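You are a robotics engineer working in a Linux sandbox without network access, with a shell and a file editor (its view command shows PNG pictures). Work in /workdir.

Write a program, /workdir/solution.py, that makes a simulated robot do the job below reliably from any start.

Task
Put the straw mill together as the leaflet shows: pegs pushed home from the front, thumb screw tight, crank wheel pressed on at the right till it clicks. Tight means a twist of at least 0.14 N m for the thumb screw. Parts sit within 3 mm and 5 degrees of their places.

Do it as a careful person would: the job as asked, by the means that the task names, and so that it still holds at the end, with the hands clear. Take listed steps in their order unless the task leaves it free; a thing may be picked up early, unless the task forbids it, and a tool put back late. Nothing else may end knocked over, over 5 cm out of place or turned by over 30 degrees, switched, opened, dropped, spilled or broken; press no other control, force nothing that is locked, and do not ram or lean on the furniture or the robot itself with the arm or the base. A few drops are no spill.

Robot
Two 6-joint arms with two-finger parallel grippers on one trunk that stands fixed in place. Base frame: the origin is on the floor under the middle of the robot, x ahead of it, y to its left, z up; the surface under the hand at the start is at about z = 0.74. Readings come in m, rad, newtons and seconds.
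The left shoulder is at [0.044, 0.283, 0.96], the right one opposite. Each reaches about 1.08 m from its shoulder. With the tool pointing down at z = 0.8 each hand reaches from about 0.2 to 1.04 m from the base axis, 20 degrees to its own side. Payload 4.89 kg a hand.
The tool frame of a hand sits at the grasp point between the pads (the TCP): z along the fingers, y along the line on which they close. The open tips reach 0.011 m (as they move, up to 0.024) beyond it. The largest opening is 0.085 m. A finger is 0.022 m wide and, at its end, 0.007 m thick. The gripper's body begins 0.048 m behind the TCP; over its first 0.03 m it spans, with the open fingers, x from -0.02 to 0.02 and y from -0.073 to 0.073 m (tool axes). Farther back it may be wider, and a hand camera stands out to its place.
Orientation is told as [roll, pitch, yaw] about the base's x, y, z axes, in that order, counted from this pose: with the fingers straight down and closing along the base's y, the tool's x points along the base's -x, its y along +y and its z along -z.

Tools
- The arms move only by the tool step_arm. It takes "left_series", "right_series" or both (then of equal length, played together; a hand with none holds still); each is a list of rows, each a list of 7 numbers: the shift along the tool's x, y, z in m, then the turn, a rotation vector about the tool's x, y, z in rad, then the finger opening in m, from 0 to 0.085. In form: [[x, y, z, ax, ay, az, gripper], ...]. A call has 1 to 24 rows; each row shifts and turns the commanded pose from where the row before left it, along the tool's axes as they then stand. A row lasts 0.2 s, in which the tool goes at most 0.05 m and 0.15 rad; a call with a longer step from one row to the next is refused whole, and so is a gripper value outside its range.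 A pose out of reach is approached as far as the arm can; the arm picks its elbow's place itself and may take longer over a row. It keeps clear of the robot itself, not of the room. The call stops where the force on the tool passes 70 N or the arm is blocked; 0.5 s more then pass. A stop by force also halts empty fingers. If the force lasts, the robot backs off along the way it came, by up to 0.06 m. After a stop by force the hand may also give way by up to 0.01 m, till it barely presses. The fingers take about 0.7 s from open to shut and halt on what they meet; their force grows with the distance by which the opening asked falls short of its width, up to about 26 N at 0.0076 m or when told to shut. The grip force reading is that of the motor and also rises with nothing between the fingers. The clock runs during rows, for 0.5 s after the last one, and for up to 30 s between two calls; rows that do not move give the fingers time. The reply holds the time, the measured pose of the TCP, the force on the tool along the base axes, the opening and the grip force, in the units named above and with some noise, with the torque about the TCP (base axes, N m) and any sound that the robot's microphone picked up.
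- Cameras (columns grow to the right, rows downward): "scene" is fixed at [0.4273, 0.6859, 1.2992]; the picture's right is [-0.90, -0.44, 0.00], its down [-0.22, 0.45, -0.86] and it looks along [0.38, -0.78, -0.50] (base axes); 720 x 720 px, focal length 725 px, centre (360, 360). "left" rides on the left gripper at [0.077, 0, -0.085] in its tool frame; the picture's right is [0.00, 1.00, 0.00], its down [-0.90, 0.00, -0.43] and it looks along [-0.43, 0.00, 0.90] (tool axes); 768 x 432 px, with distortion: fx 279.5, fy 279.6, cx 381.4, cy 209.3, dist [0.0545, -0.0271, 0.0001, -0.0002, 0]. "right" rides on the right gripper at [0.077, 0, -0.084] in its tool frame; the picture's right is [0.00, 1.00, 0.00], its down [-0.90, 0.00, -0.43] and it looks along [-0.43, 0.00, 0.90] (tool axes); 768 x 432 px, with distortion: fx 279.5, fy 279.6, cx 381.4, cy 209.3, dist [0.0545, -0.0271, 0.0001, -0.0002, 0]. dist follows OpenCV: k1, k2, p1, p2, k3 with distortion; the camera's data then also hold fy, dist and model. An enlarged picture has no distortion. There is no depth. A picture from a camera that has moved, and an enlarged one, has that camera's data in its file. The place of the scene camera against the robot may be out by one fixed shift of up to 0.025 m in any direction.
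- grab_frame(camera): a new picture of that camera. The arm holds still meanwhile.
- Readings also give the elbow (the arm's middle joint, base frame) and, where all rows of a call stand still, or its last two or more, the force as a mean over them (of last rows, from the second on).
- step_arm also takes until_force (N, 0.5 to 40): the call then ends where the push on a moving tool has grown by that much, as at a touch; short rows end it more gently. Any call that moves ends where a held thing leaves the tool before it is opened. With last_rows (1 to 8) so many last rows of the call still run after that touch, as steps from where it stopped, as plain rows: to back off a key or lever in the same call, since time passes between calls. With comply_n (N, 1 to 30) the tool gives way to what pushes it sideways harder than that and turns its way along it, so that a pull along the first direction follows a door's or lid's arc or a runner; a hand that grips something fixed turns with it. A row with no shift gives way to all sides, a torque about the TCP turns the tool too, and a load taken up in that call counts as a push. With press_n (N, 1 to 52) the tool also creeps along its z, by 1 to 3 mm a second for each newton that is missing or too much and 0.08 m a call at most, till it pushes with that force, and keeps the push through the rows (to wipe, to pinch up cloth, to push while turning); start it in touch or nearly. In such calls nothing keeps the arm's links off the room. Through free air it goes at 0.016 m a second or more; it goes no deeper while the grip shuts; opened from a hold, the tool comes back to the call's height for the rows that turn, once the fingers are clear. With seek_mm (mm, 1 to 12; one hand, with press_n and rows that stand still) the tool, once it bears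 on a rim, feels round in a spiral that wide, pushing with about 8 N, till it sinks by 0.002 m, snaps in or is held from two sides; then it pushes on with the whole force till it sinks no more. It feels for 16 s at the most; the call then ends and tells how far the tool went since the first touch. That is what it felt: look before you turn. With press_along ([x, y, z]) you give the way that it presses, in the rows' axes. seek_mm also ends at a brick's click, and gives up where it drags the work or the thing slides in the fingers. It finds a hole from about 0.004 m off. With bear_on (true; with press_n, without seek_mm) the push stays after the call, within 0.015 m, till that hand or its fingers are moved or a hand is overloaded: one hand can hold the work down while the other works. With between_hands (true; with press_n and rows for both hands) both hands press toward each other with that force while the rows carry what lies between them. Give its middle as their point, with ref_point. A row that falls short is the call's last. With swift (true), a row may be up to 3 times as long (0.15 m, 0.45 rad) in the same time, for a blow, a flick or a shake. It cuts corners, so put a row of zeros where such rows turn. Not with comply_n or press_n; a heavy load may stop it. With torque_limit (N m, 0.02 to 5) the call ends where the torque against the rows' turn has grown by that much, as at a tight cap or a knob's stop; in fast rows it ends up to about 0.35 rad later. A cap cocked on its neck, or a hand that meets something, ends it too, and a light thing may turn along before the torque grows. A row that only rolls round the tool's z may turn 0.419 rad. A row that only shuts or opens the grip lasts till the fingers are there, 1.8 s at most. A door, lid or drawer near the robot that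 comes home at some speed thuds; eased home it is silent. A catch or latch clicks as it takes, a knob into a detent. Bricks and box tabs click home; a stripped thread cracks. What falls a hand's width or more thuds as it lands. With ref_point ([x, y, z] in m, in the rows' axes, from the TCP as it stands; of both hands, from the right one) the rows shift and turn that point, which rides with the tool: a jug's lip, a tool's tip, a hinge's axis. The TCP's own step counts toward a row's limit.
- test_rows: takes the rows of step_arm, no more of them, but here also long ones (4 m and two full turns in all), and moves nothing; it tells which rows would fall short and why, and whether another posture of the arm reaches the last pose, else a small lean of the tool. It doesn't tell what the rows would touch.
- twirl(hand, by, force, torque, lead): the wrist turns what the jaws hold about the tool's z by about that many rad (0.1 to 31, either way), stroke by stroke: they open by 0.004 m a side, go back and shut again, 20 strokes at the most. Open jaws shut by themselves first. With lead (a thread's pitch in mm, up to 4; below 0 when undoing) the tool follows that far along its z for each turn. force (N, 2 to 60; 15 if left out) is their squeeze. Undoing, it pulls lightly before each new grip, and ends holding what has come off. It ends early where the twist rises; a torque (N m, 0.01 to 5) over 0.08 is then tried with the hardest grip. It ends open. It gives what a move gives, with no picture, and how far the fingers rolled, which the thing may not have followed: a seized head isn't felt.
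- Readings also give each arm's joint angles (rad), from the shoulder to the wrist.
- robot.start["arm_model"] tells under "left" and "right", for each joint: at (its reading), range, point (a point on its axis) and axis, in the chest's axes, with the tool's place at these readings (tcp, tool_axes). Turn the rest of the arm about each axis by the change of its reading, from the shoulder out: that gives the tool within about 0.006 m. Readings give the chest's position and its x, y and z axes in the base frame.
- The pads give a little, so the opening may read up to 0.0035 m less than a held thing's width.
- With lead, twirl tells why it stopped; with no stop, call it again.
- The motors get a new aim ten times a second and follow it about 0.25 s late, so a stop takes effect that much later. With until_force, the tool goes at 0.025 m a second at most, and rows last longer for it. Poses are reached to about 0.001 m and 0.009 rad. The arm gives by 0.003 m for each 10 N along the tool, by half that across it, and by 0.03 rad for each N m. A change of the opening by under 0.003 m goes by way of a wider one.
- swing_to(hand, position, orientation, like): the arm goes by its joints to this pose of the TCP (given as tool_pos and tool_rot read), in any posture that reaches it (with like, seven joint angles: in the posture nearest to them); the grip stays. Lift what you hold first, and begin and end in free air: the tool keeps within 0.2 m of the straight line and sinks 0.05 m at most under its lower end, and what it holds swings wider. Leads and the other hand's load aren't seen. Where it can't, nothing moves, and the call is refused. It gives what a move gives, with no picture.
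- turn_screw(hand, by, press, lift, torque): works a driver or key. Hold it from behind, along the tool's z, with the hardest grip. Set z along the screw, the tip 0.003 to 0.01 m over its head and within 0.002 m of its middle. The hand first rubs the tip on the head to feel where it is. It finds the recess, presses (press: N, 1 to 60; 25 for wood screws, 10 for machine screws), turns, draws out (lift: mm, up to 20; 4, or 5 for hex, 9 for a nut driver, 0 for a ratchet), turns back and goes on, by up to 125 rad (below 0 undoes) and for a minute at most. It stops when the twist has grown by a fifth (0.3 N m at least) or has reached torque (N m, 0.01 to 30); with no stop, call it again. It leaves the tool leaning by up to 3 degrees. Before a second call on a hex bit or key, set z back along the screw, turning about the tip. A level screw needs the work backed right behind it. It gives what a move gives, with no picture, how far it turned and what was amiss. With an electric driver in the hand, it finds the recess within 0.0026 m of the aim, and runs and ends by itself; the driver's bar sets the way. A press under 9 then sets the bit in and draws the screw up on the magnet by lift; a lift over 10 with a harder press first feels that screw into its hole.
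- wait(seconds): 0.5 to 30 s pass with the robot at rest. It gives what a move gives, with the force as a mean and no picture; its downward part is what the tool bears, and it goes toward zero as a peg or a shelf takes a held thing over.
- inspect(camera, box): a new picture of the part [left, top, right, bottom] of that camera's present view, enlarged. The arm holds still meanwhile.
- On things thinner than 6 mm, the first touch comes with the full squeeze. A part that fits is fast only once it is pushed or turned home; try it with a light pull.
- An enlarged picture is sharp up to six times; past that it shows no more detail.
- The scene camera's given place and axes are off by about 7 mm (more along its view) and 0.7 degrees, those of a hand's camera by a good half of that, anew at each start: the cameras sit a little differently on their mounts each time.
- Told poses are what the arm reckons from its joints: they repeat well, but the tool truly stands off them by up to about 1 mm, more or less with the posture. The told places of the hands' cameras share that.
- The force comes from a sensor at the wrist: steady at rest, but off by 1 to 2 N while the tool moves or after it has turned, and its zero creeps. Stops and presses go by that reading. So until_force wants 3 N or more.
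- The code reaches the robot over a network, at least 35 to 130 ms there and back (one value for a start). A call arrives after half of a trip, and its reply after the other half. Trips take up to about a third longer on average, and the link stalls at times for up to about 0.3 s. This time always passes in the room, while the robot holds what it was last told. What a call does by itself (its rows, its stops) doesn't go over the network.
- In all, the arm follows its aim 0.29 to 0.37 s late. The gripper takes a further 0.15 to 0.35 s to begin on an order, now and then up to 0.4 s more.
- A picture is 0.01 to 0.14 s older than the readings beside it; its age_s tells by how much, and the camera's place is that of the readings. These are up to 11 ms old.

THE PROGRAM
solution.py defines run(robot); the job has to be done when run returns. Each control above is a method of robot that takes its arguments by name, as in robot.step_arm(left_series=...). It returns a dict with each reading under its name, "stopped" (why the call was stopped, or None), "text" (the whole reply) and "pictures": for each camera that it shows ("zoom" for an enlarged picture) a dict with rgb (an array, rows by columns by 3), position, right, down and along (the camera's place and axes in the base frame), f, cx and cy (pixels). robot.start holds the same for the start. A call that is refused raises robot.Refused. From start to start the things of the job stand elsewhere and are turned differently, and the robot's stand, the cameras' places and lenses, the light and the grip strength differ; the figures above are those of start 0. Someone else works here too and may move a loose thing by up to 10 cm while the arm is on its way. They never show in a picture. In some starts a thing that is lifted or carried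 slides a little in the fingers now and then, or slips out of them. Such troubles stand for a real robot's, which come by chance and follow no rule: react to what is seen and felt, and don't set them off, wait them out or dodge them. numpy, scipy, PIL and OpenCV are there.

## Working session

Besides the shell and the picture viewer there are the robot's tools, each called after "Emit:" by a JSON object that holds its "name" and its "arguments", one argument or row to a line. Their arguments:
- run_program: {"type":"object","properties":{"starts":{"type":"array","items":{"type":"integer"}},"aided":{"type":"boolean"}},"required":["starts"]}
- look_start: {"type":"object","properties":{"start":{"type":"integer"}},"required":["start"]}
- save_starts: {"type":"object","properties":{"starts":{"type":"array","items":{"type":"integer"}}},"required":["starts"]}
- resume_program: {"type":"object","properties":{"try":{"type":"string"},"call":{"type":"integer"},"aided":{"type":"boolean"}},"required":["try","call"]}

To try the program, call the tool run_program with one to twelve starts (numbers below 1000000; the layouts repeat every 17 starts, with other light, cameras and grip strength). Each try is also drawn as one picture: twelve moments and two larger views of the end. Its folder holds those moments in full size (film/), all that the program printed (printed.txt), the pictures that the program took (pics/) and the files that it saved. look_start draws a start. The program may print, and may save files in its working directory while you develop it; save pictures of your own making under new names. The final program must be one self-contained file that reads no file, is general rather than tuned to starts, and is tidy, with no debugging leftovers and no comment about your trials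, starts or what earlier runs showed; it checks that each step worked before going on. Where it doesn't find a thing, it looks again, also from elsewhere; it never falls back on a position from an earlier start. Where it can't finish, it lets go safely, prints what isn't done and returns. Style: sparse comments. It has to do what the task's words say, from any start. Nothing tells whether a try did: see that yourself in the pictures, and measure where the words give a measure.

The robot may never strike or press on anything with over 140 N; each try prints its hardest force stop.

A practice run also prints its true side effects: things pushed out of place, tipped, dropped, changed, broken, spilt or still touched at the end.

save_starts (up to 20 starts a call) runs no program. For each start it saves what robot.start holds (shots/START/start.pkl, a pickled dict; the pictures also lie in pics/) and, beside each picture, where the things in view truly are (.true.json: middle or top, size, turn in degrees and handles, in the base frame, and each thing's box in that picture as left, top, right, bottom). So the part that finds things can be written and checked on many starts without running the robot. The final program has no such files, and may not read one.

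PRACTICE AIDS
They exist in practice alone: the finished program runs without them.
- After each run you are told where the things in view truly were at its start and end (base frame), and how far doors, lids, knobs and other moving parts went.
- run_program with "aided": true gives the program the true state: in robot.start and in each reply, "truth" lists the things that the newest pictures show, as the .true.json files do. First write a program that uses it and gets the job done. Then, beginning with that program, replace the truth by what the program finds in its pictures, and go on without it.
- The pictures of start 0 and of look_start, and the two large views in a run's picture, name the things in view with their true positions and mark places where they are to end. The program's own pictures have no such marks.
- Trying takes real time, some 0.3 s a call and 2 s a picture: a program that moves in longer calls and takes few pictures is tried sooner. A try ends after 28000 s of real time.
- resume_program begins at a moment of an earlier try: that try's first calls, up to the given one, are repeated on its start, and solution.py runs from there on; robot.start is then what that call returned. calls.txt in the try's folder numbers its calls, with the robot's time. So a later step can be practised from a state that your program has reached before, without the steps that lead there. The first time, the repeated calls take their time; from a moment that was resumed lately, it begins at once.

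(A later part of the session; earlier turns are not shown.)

```bash
cd /workdir && sed -n 520,1060p solution.py
```

```text
        W = apply(self.body.T, self.P)
        gap = self.found - ((self.view.project(W) - self.uv) * self.normal).sum(1)[:, None]
        width = np.maximum(blur * self.scale, 1.0)[:, None]
        belief = self.strength * np.exp(-0.5 * (gap / width) ** 2)
        best = belief.argmax(1)[:, None]
        return np.take_along_axis(gap, best, 1)[:, 0], np.minimum(belief.max(1), 1), W

    def equations(self, blur):
        gap, belief, W = self.match(blur)
        camera = self.view.T
        C = apply(inv(camera), W)
        g = np.c_[self.normal, -(self.normal * C[:, :2]).sum(1) / C[:, 2]] * (self.view.f / C[:, 2:])
        by_camera = -np.c_[g, np.cross(C, g)]
        pivot = self.body.pivot
        g = g @ camera[:3, :3].T @ pivot[:3, :3]
        by_body = np.c_[g, np.cross(apply(inv(pivot), W) - self.body.slack.x[:3], g)]
        noise = np.hypot(1.0, max(blur, 0.4 * MM) * self.scale)
        terms = [(self.view.mount, by_camera), (self.view.slack, by_camera), (self.body.slack, by_body)]
        return terms, gap, belief * self.weight / noise ** 2


def trace_all(views, bodies, others, reach):
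    everything = list(bodies) + [o for o in others if o not in bodies]
    traces = [Trace(v, b, everything, reach) for v in views for b in bodies]
    return [t for t in traces if len(t.P)]


def fit(views, bodies, slacks, others=(), blurs=(2.0, 1.0, 0.5, 0.25)):
    """Adjusts the given slacks until the bodies' edges lie on those of the pictures; blurs are in mm."""
    index = {id(s): 6 * i for i, s in enumerate(slacks)}
    prior = np.concatenate([s.sigma for s in slacks]) ** -2.0
    for blur in np.array(blurs) * MM:
        traces = trace_all(views, bodies, others, 3 * blur)
        for _ in range(6):
            H, b = np.diag(prior), -prior * np.concatenate([s.x for s in slacks])
            for t in traces:
                terms, gap, weight = t.equations(blur)
                terms = [(index[id(s)], J) for s, J in terms if id(s) in index]
                if terms:
                    k = np.concatenate([np.arange(i, i + 6) for i, _ in terms])
                    J = np.hstack([J for _, J in terms])
                    H[np.ix_(k, k)] += J.T @ (J * weight[:, None])
                    b[k] += J.T @ (gap * weight)
            for s, step in zip(slacks, np.linalg.solve(H, b).reshape(-1, 6)):
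                s.x = s.x + step


def support(views, body, others=(), blur=0.4):
    """The share of the body's visible edges that the pictures bear out, and the number of samples."""
    traces = trace_all(views, [body], others, 3 * blur * MM)
    if not traces:
        return 0.0, 0
    belief = np.concatenate([t.match(blur * MM)[1] for t in traces])
    weight = np.concatenate([t.weight for t in traces])
    return float(np.minimum(2 * belief, 1) @ weight / weight.sum()), len(weight)


def merit(views, body, others):
    """Tells rival poses apart: it grows with each edge that is borne out and falls with each that is not."""
    share, samples = support(views, body, others, 0.25)
    return (share - 0.6) * samples


# ---------------------------------------------------------------- finding things

COLOURS = ('green', 'red', 'dark', 'wood', 'pale', 'brass', 'white', 'steel')


def ramp(v, a, b):
    return np.clip((v - a) / (b - a), 0, 1)


def band(v, a, b, c, d):
    return np.minimum(ramp(v, a, b), ramp(v, d, c))


def colour_maps(rgb):
    """How well each pixel goes with each of COLOURS; the green table top sets white balance and brightness."""
    r, g, b = np.moveaxis(rgb, -1, 0)
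    table = (g > 1.08 * r) & (g > 1.03 * b) & (g > 45)
    ref = np.median(rgb[table], 0) if table.mean() > 0.03 else np.array([100, 130, 104])
    tint = np.clip(np.sqrt(1.03 * ref[0] / ref[2]), 0.9, 1.1)
    hsv = cv2.cvtColor((rgb * [1 / tint, 1, tint] / ref[1]).astype(np.float32), cv2.COLOR_RGB2HSV)
    h, s, v = np.moveaxis(hsv, -1, 0)
    h = (h + 60) % 360 - 60
    tinted = ramp(s, 0.08, 0.16) * ramp(v, 0.1, 0.2)
    green = band(h, 75, 95, 165, 185) * ramp(s, 0.06, 0.12) * ramp(v, 0.15, 0.3)
    return np.dstack([
        green,
        band(h, -30, -20, 13, 19) * ramp(s, 0.2, 0.35) * tinted,
        band(h, 0, 10, 34, 50) * ramp(v, 1.4, 1.05) * tinted,
        band(h, 20, 27, 44, 54) * ramp(v, 0.5, 0.95) * ramp(s, 0.9, 0.7) * tinted,
        band(h, 34, 41, 58, 68) * ramp(v, 0.8, 1.15) * ramp(s, 0.75, 0.55) * tinted,
        band(h, 36, 43, 68, 80) * ramp(s, 0.4, 0.65) * tinted,
        ramp(s, 0.22, 0.14) * ramp(v, 0.95, 1.2) * (1 - green),
        (1 - green) * ramp(s, 0.5, 0.25)]).astype(np.float32)


class Chart:
    """What several views say about the colour at each place of level planes above the table."""

    def __init__(self, views, lo, hi, cell, screens=()):
        self.views, self.cell, self.levels = views, cell, {}
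        ticks = [np.arange(a, b, cell) for a, b in zip(lo[:2], hi[:2])]
        self.grid = np.stack(np.meshgrid(*ticks, [TABLE], indexing='ij'), -1)[:, :, 0]
        self.maps = [self.read(view, screens) for view in views]

    def read(self, view, screens):
        clear = view.enlarged(view.render(screens, 2 * MM)[0] > 2)[..., None]
        return np.uint8(255 * np.dstack([colour_maps(view.rgb) * clear, clear]))

    def level(self, height):
        """The mean of each colour over the views, and whether any view sees the table through the place."""
        key = int(round(height / (5 * MM)))
        if key not in self.levels:
            total, bare = 0, 0
            for v, maps in zip(self.views, self.maps):
                uv = v.project(self.grid + key * 5 * MM * Z)
                seen = sample(maps, uv) * v.holds(uv)[..., None] / np.float32(255)
                total, bare = total + seen, np.maximum(bare, seen[..., 0])
            self.levels[key] = np.moveaxis(total[..., :-1] / np.maximum(total[..., -1:], 1), -1, 0).copy(), bare
        return self.levels[key]

    def bare(self, points):
        cells = np.round((points - self.grid[0, 0])[:, :2] / self.cell).astype(int)
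        return self.level(5 * MM)[1][tuple(np.clip(cells, 0, np.array(self.grid.shape[:2]) - 1).T)]

    def score(self, shape, T):
        """For each place: how well the shape's top, and a margin round it, go with the colours there."""
        n = int((shape.radius + norm(shape.middle)) / self.cell) + 5
        ticks = np.arange(-n, n + 1) * self.cell
        starts = np.stack(np.meshgrid(ticks, ticks, [1.0], indexing='ij'), -1)[:, :, 0]
        hits = shape.cast(apply(inv(T), starts), np.broadcast_to(-T[2, :3], starts.shape))
        inside = np.isfinite(hits.min(0))
        away, nearest = ndimage.distance_transform_edt(~inside, return_indices=True)
        owner, margin = hits.argmin(0)[tuple(nearest)], (away > 1) & (away < 3.5)
        masks = {}
        for k in np.unique(owner):
            height = 5 * MM * round(np.mean(1 - hits[k][inside & (owner == k)]) / (5 * MM))
            key = height, COLOURS.index(shape.solids[k].colour)
            masks[key] = masks.get(key, False) | (owner == k)
        contrast = inside / inside.sum() - 0.5 * margin / margin.sum()
        bare = np.maximum(self.level(0)[1], self.level(min(masks)[0])[1])
        total = correlate(bare, 0.5 * margin / margin.sum())
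        for (height, colour), mask in masks.items():
            colours = self.level(height)[0]
            total += correlate(colours[colour], contrast * mask)
            total -= correlate(colours[0], 0.5 * inside * mask / inside.sum())
        return total / 1.5

    def search(self, kind, poses, count, prior=0.0):
        """The best places for a shape in any of the given poses, as pairs of score and pose."""
        scores = np.array([self.score(SHAPES[kind], T) for T in poses])
        best, found = scores.max(0) + prior, []
        for _ in range(count):
            i, j = np.unravel_index(best.argmax(), best.shape)
            found.append((float(best[i, j]), pose(self.grid[i, j]) @ poses[scores[:, i, j].argmax()]))
            best[norm(self.grid - self.grid[i, j]) < 0.025] = -1
        return found


class EdgeChart(Chart):
    """Wood on wood shows only by its outline: a chart of the level edges that no known thing accounts for."""

    def read(self, view, screens):
        gain = 1 / (norm(view.rgb) + 60)
        for trace in trace_all([view], screens, [], MM):
            for uv, scale in zip(trace.uv.round().astype(int).tolist(), trace.scale):
                cv2.circle(gain, uv, int(2 * MM * scale) + 1, 0, -1)
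        slopes = [g * gain[..., None] for g in np.gradient(view.rgb, axis=(1, 0))]
        return *slopes, view.enlarged(view.render(screens, 0.0)[0])

    def edges(self, height, direction):
        """For each place, how well the views bear out an edge at this height and in this direction."""
        key = round(height / (2 * MM)), round(np.degrees(np.arctan2(direction[1], direction[0])) / 10) % 18
        if key not in self.levels:
            P, total, count = self.grid + height * Z, 0, 2
            for view, maps in zip(self.views, self.maps):
                uv = view.project(P)
                u, v = np.split(unit(view.project(P + direction * MM) - uv), 2, -1)
                du, dv, depth = (sample(m, uv) for m in maps)
                strength = ramp(norm(du * v - dv * u) - 2 * norm(du * u + dv * v), 0.01, 0.04)
                visible = view.holds(uv) & (apply(inv(view.T), P)[..., 2] < depth)
                total, count = total + visible * ndimage.maximum_filter(strength, 3), count + visible
            self.levels[key] = np.float32(total / count)
        return self.levels[key]

    def score(self, shape, T):
        P, D, _ = shape.outline(apply(inv(T), 9 * Z))
        level = [(p, d) for p, d in zip(apply(T, P), D @ T[:3, :3].T) if abs(d[2]) < 0.5]
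        total = sum(np.roll(self.edges(p[2], d), np.round(-p[:2] / self.cell).astype(int), (0, 1)) for p, d in level)
        return 2 * total / len(level) - 0.7


def correlate(image, kernel):
    return cv2.filter2D(image, -1, kernel.astype(np.float32), borderType=cv2.BORDER_CONSTANT)


class Volume:
    """For a part that may have fallen any way: how well the pictures go with its colours in each cell of space."""
    CELL, HEIGHT, LOW = 3 * MM, 0.21, 0.085

    def __init__(self, views, lo, hi, known, shape):
        self.shape, self.origin = shape, np.r_[lo[:2], TABLE - self.CELL]
        self.colours = sorted({s.colour for s in shape.solids})
        size = (np.r_[(hi - lo)[:2], self.HEIGHT] / self.CELL).astype(int)
        x, y, z = (o + k * self.CELL for o, k in zip(self.origin, np.indices(size, sparse=True)))
        at_mill = np.hypot(x - known[0].middle[0], y - known[0].middle[1]) < 0.13
        cells = np.int16(np.argwhere((z > TABLE) & ((z < TABLE + self.LOW) | at_mill)))
        total = np.zeros((len(cells), len(self.colours) + 1), np.float32)
        for view in views:
            maps = self.evidence(view, known)
            for k in np.array_split(np.arange(len(cells)), len(cells) // 30000 + 1):
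                P = self.origin + cells[k] * self.CELL
                uv = view.project(P)
                seen = sample(maps, uv[None])[0]
                visible = view.holds(uv) & (apply(inv(view.T), P)[:, 2] < seen[:, -1])
                total[k] += np.c_[seen[:, :-1], visible] * visible[:, None]
            hopeful = total[:, :-1].max(1) > -7
            cells, total = cells[hopeful], total[hopeful]
        P, gain = self.origin + cells * self.CELL, total[:, :-1] / (total[:, -1:] + 2)
        for b in known:
            near = np.flatnonzero(norm(P - b.middle) < b.shape.radius)
            gain[near[b.shape.distance(apply(inv(b.T), P[near])) < -MM]] = -1
        self.field = np.full((*size, len(self.colours)), -1, np.float16)
        self.field[tuple(cells.T)] = np.maximum(gain, -1)
        self.field[:, :, 1] = -0.2
        self.likely = P[gain.max(1) > 0.35]

    def evidence(self, view, known):
        """How much better each pixel goes with each colour than with what is known to be there, and that depth."""
        maps, (depth, expected) = dict(zip(COLOURS, cv2.split(colour_maps(view.rgb)))), view.render(known, 0.0)
        explained = maps['steel'] * (1 - maps['white'])
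        maps['white'] = np.maximum(maps['steel'], 0.6)
        if self.shape.solids[0].colour == 'pale':
            pale = np.minimum(2 * maps['pale'], 1)
            maps.update(pale=np.maximum(pale, 0.85 * maps['wood']), wood=maps['wood'] * (1 - 0.7 * pale))
        for colour in COLOURS:
            explained = np.maximum(explained, maps[colour] * view.enlarged(ndimage.binary_dilation(expected == colour)))
        gain = np.dstack([np.maximum(maps[colour], 0.4) - explained for colour in self.colours])
        return np.dstack([np.minimum(gain, 5 * gain), view.enlarged(depth)])

    def search(self, seeds, starts, count):
        """Lets a swarm of poses climb to where the part fills such cells and a shell round it does not."""
        rng, shape = np.random.default_rng(len(seeds)), self.shape
        P = rng.uniform(shape.lo - 8 * MM, shape.hi + 8 * MM, (9000, 3))
        gap = shape.distance(P)
        P = np.vstack([P[(gap > -3 * MM) & (gap < -MM)][:80], P[(gap > 4 * MM) & (gap < 7 * MM)][:60]])
        colour = np.array([self.colours.index(s.colour) for s in shape.solids])[shape.distances(P).argmin(0)]

        def score(places, turns):
            W = (P - shape.middle) @ turns.as_matrix().transpose(0, 2, 1) + places[:, None]
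            cells = np.clip(((W - self.origin) / self.CELL + 0.5).astype(int), 0, np.array(self.field.shape[:3]) - 1)
            gain = self.field[(*np.moveaxis(cells, -1, 0), colour)].astype(np.float32)
            return gain[:, :80].mean(1) - gain[:, 80:].clip(0).mean(1)

        if not len(seeds):
            return []
        places = np.vstack([rng.choice(seeds, 12000)] + [apply(T, shape.middle) for T in starts])
        turns = np.vstack([rng.normal(size=(12000, 4))] + [Rotation.from_matrix(T[:3, :3]).as_quat() for T in starts])
        best = score(places, Rotation.from_quat(turns))
        for step, rounds, rivals in ((12 * MM, 25, 100), (7 * MM, 40, 40), (4 * MM, 50, 20), (2 * MM, 50, 12)):
            for _ in range(rounds):
                shifts, swings = rng.normal(0, step / 2, (2, *places.shape))
                moved, swung = places + shifts, Rotation.from_quat(turns) * Rotation.from_rotvec(swings / levers(shape))
                scores = score(moved, swung)
                k = scores > best
                places[k], turns[k], best[k] = moved[k], swung.as_quat()[k], scores[k]
            k = leaders(places, best, rivals)[:rivals * 25]
            places, turns, best = places[k], turns[k], best[k]
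        found = []
        for gain, place, R in zip(best, places, Rotation.from_quat(turns).as_matrix()):
            T = pose(place, R) @ pose(-shape.middle)
            near = [inv(other) @ T for _, other in found if norm(apply(other, shape.middle) - place) < 0.06]
            if len(near) < 5 and all(shape.distance(apply(A, shape.corners)).max() > 4 * MM for A in near):
                found.append((gain, T))
        return found[:count]


def levers(shape):
    half = (shape.hi - shape.lo) / 2
    return np.sqrt(half @ half - half ** 2)


def leaders(places, scores, count):
    """The indices of the few best in each small region, the best first."""
    taken, kept = collections.Counter(), []
    for k in np.argsort(-scores):
        region = tuple(places[k] // 0.04)
        taken[region] += 1
        if taken[region] <= count:
            kept.append(k)
    return kept


# ---------------------------------------------------------------- the arms

class Setback(Exception):
    """A step did not go as it should."""


def tip_reach(width):
    """How far the finger tips stand beyond the TCP at this opening."""
    return np.sqrt(0.0571 ** 2 - (width / 2 - 0.0052) ** 2) - 0.0328


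def gripper(width):
    return gripper_shape(int(round(width / MM)))


@functools.lru_cache(None)
def gripper_shape(width):
    w, t, bow = width / 2, tip_reach(width * MM) / MM, 61.5 + 0.135 * width
    boxes = [((-11, 11), (w, w + 7), (t - 38, t)),
             ((-8, 8), (w + 7, w + 13.5), (t - 42, t - 6)),
             ((-13.5, 13.5), (w, w + 20), (t - 58, t - 38)),
             ((-9, 9), (w + 20, w + 31), (t - 58, t - 43)),
             ((-9, 9), (w + 20, (w + 31 + bow) / 2), (t - 75, t - 52)),
             ((-9, 9), (40, bow), (-95, t - 70)),
             ((-17.5, 17.5), (min(w, 14), w + 8), (-60, t - 58)),
             ((-17.5, 17.5), (-35, 35), (-72, -49)),
             ((-19.5, 19.5), (-42.5, 42.5), (-103, -72))]
    solids = [b for xs, ys, zs in boxes for b in mirrored(xs, ys, zs, 'black')]
    solids += [Round(Z, (-195, -103), 38, 'black'), Round(Z, (-103, -70), (38, 20), 'black'),
               Box((-54, -30), (-16.5, 16.5), (-121, -84), 'black'),
               Slanted((80, 0, -99.5), -25.5, (-13, 13), (-13, 13), (-13, 13), 'black'),
               Slanted((80, 0, -99.5), -25.5, (-52, -13), (-5, 5), (-6, 4.5), 'black')]
    return Shape(solids, pitch=8.0)


def segment_distance(P, a, b):
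    k = np.clip((P - a) @ (b - a) / ((b - a) @ (b - a)), 0, 1)
    return norm(P - a - k[:, None] * (b - a))


class Hand:
    """One arm: its kinematics (the left arm mirrors the right), its readings and its moves."""
    LINK = 0.047

    def __init__(self, rig, side):
        self.rig, self.side = rig, side
        self.mirror = np.array([1.0, 1.0 if side == 'right' else -1.0, 1.0])
        model = rig.state['arm_model'][side]
        p, axes = np.array(model['point']), np.array(model['axis'])
        self.shoulder = p[0] + rig.state['chest position']
        self.upper, self.fore = norm(np.cross(p[3] - p[0], axes[1])), norm(np.cross(p[4] - p[3], axes[1]))
        self.offset, self.wrist = abs((p[5] - p[0]) @ axes[1]), abs((p[6] - p[5]) @ axes[5])
        self.length = abs((model['tcp'] - p[5]) @ axes[6])
        self.limits = np.delete(model['range'], 2, 0) + [0.08, -0.08]
        self.limits[2, 0], self.limits[4] = 0.14, (0.45, np.pi - 0.45)
        self.camera = inv(self.T) @ camera_pose(rig.state['pictures'][side])
        self.home = pose(self.shoulder + self.mirror * [0.44, 0.0, 0.12], DOWN)
        self.aim, self.opening, self.load, self.grip = self.T, OPEN, None, None

    def read(self, name):
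        return np.array(self.rig.state[f'{self.side}_{name}'], float)

    @property
    def T(self):
        return pose(self.read('tool_pos'), Rotation.from_euler('xyz', self.read('tool_rot')).as_matrix() @ DOWN)

    @property
    def q(self):
        return np.delete(self.read('joint angles'), 2)

    @property
    def width(self):
        return float(self.read('width'))

    @property
    def force(self):
        return self.read('ft_force')

    def ik(self, T, strict=True):
        """Joint angles for any array of poses; NaN where a pose is out of reach."""
        x, y, z = (T[..., :3, k] * self.mirror * self.mirror[k] for k in range(3))
        W = (T[..., :3, 3] - self.shoulder) * self.mirror - self.length * z
        with np.errstate(invalid='ignore'):
            pan = np.arctan2(W[..., 1], W[..., 0]) - np.arcsin(self.offset / norm(W[..., :2]))
            out = np.stack([np.cos(pan), np.sin(pan), 0 * pan], -1)
            side = np.cross(Z, out)
            link = unit(np.cross(z, side))
            V = W - self.wrist * link
            u, v = (V * out).sum(-1), V[..., 2]
            elbow = np.arccos((u * u + v * v - self.upper ** 2 - self.fore ** 2) / (2 * self.upper * self.fore))
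            lift = np.arctan2(u, v) - np.arctan2(self.fore * np.sin(elbow), self.upper + self.fore * np.cos(elbow))
            pitch = np.arctan2(-link[..., 2], (link * out).sum(-1))
            q = np.stack([pan, lift, elbow, lift + elbow - pitch, np.arccos((z * side).sum(-1)),
                          np.arctan2((y * link).sum(-1), -(x * link).sum(-1))], -1)
            good = ((q > self.limits[:, 0]) & (q < self.limits[:, 1])).all(-1) & (pitch > -1.6) & (pitch < 1.1)
        return np.where(good[..., None], q, np.nan) if strict else q

    def chain(self, q):
        """The tool's pose and the arm's links, as pairs of end points."""
        out = np.array([np.cos(q[0]), np.sin(q[0]), 0])
        side = np.array([-out[1], out[0], 0])
        pitch = q[1] + q[2] - q[3]
        link, down = out * np.cos(pitch) - Z * np.sin(pitch), -out * np.sin(pitch) - Z * np.cos(pitch)
        z, b = side * np.cos(q[4]) + down * np.sin(q[4]), side * np.sin(q[4]) - down * np.cos(q[4])
        x, y = b * np.sin(q[5]) - link * np.cos(q[5]), b * np.cos(q[5]) + link * np.sin(q[5])
        elbow = self.upper * (out * np.sin(q[1]) + Z * np.cos(q[1]))
        w1 = elbow + self.fore * (out * np.sin(q[1] + q[2]) + Z * np.cos(q[1] + q[2]))
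        w2 = w1 + self.offset * side
        w3 = w2 + self.wrist * link
        links = [(elbow, w1), (w1 - 0.02 * side, w2), (w2 - 0.025 * link, w3), (w3 - 0.025 * z, w3 + 0.04 * z)]
        R = np.array([x, y, z]).T * np.outer(self.mirror, self.mirror)
        tool = pose(self.shoulder + (w3 + self.length * z) * self.mirror, R)
        return tool, self.shoulder + np.array(links) * self.mirror

    def bodies(self):
        """The gripper and the links where they stand now."""
        found = [Body('gripper', self.T, gripper(self.width))]
        for a, b in self.chain(self.q)[1]:
            R = Rotation.align_vectors([b - a], [Z])[0].as_matrix()
            tube = Round(Z, (-40, norm(b - a) / MM + 40), 45, 'black')
            found.append(Body('link', pose(a, R), Shape([tube], pitch=15.0)))
        return found

    def play(self, poses, **options):
        """Runs through the poses, a row for each. Tells whether it got to the end unstopped."""
        while poses:
            rows, aims = [], [self.aim]
            for T in np.array_split(np.array(poses), -(-len(poses) // 24))[0]:
                step = inv(aims[-1]) @ T
                row = np.round([*step[:3, 3], *rotvec(step), self.opening], 4)
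                rows.append(row.tolist())
                aims.append(aims[-1] @ pose(row[:3], rot(row[3:6])))
            reply = self.rig.call('step_arm', **{f'{self.side}_series': rows}, **options)
            stopped = reply['stopped'] or ('fell short' if 'out of reach' in reply['text'] else '')
            done, self.aim, here = len(rows), aims[-1], self.T
            if stopped:
                passed = [(k, T) for k in range(done) for T in straight(aims[k], aims[k + 1], 0.3 * MM, 0.005)]
                done, self.aim = min(passed, key=lambda p: np.dot(offset(p[1], here), (1, 0.1)))
                self.resync(0.0)
            lost = 'left the tool' in stopped
            if self.load and (lost or self.width < self.opening + 1.5 * MM):
                part, self.load = self.load.loosen(here @ inv(self.grip), 0, 0), None
                self.rig.lost.append(part)
                raise Setback(f'the {part.kind} slipped out of the fingers')
            if stopped and not lost:
                return False
            poses = poses[done:]
        return True

    def resync(self, share=1.0):
        """Rows count from the commanded pose, which is never told: draws its estimate toward the measured pose."""
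        T, A = self.T, self.aim
        if not within(T, A, 2.5 * MM, 0.03):
            share = 1.0
        self.aim = pose(A[:3, 3] + share * (T - A)[:3, 3], A[:3, :3] @ rot(share * rotvec(inv(A) @ T)))

    def line(self, T, step=0.015, **options):
        still = [] if 'until_force' in options else [T]
        return self.play(straight(self.aim, T, step) + still, **options)

    def shift(self, by, step=0.01, **options):
        return self.line(pose(by) @ self.aim, step, **options)

    def set_opening(self, width):
        self.opening = float(np.clip(width, 0, OPEN))
        self.play([self.aim] * 3)


def straight(A, B, step, angle=0.1):
    d, w = B[:3, 3] - A[:3, 3], rotvec(inv(A) @ B)
    n = int(max(norm(d) / step, norm(w) / angle)) + 1
    return [pose(A[:3, 3] + d * k / n, A[:3, :3] @ rot(w * k / n)) for k in range(1, n + 1)]


class Rig:
    """The robot with its latest readings, and its cameras with the errors of their mounts."""

    def __init__(self, robot):
        self.robot, self.state = robot, dict(robot.start)
        self.heard, self.lost = '', []
        self.lenses = dict(robot.start['pictures'])
        self.mounts = {name: Slack(0.015, 0.015) if name == 'scene' else Slack(0.006, 0.01) for name in self.lenses}
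        self.hands = [Hand(self, 'right'), Hand(self, 'left')]

    def call(self, name, **arguments):
        try:
            reply = getattr(self.robot, name)(**arguments)
        except self.robot.Refused as refusal:
            raise Setback(f'{name} was refused: {refusal}')
        self.state.update(reply)
        self.heard += str(reply.get('heard', ''))
        return reply

    @property
    def clicked(self):
        return 'click' in self.heard or 'snap' in self.heard

    def other(self, hand):
        return self.hands[hand is self.hands[0]]

    def photo(self, camera, box=None):
        rows, columns = self.lenses[camera]['rgb'].shape[:2]
        wide = [0, 0, columns, rows] if camera == 'scene' else [0.13 * columns, 0, 0.87 * columns, 0.74 * rows]
        picture = self.call('inspect', camera=camera, box=[int(v) for v in box or wide])['pictures']['zoom']
        return View(picture, self.mounts[camera], [b for h in self.hands for b in h.bodies()])

    def eye(self, hand):
        if hand is None:
            return camera_pose(self.lenses['scene']) @ self.mounts['scene'].T
        return hand.T @ hand.camera @ self.mounts[hand.side].T

    def shoot(self, hand, points, border=0.01):
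        """An enlarged picture of the points by a hand's camera or, with no hand, by the scene camera."""
        camera = hand.side if hand else 'scene'
        lens = self.lenses[camera]
        size = np.array(lens['rgb'].shape[1::-1])
        C = apply(inv(self.eye(hand)), points)
        scale = lens['f'] / np.maximum(C[:, 2:], 0.02)
        lo = np.clip(((C[:, :2] - border) * scale).min(0) + [lens['cx'], lens['cy']], 0, size)
        hi = np.clip(((C[:, :2] + border) * scale).max(0) + [lens['cx'], lens['cy']], 0, size)
        half = size * max(((hi - lo) / size).max(), 1 / 6) / 2
        middle = np.clip((lo + hi) / 2, half, size - half)
        return self.photo(camera, [*(middle - half), *(middle + half)])


# ---------------------------------------------------------------- moving clear of things

class Obstacles:
    """Points on all that an arm has to keep clear of, and the plane of the wall."""

    def __init__(self, bodies, points, wall):
        P, self.wall = np.vstack([points] + [apply(b.T, b.shape.skin) for b in bodies]), wall
        self.points = P[P[:, 2] > TABLE + 2 * MM]
        self.tall = P[P[:, 2] > TABLE + 0.04][::5]

    def nearest(self, shape, T, far=0.04):
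        """The distance of the point nearest to the shape, and that point."""
        P, corners = self.points, apply(T, shape.corners)
        for k, lo, hi in zip(range(3), corners.min(0) - far, corners.max(0) + far):
            P = P[(P[:, k] > lo) & (P[:, k] < hi)]
        gaps = shape.distance(apply(inv(T), P))
        return (gaps.min(), P[gaps.argmin()]) if (gaps < far).any() else (far, None)

    def gap(self, shape, T):
        return min(self.nearest(shape, T)[0], self.plane_gap(apply(T, shape.corners), TABLE))
```

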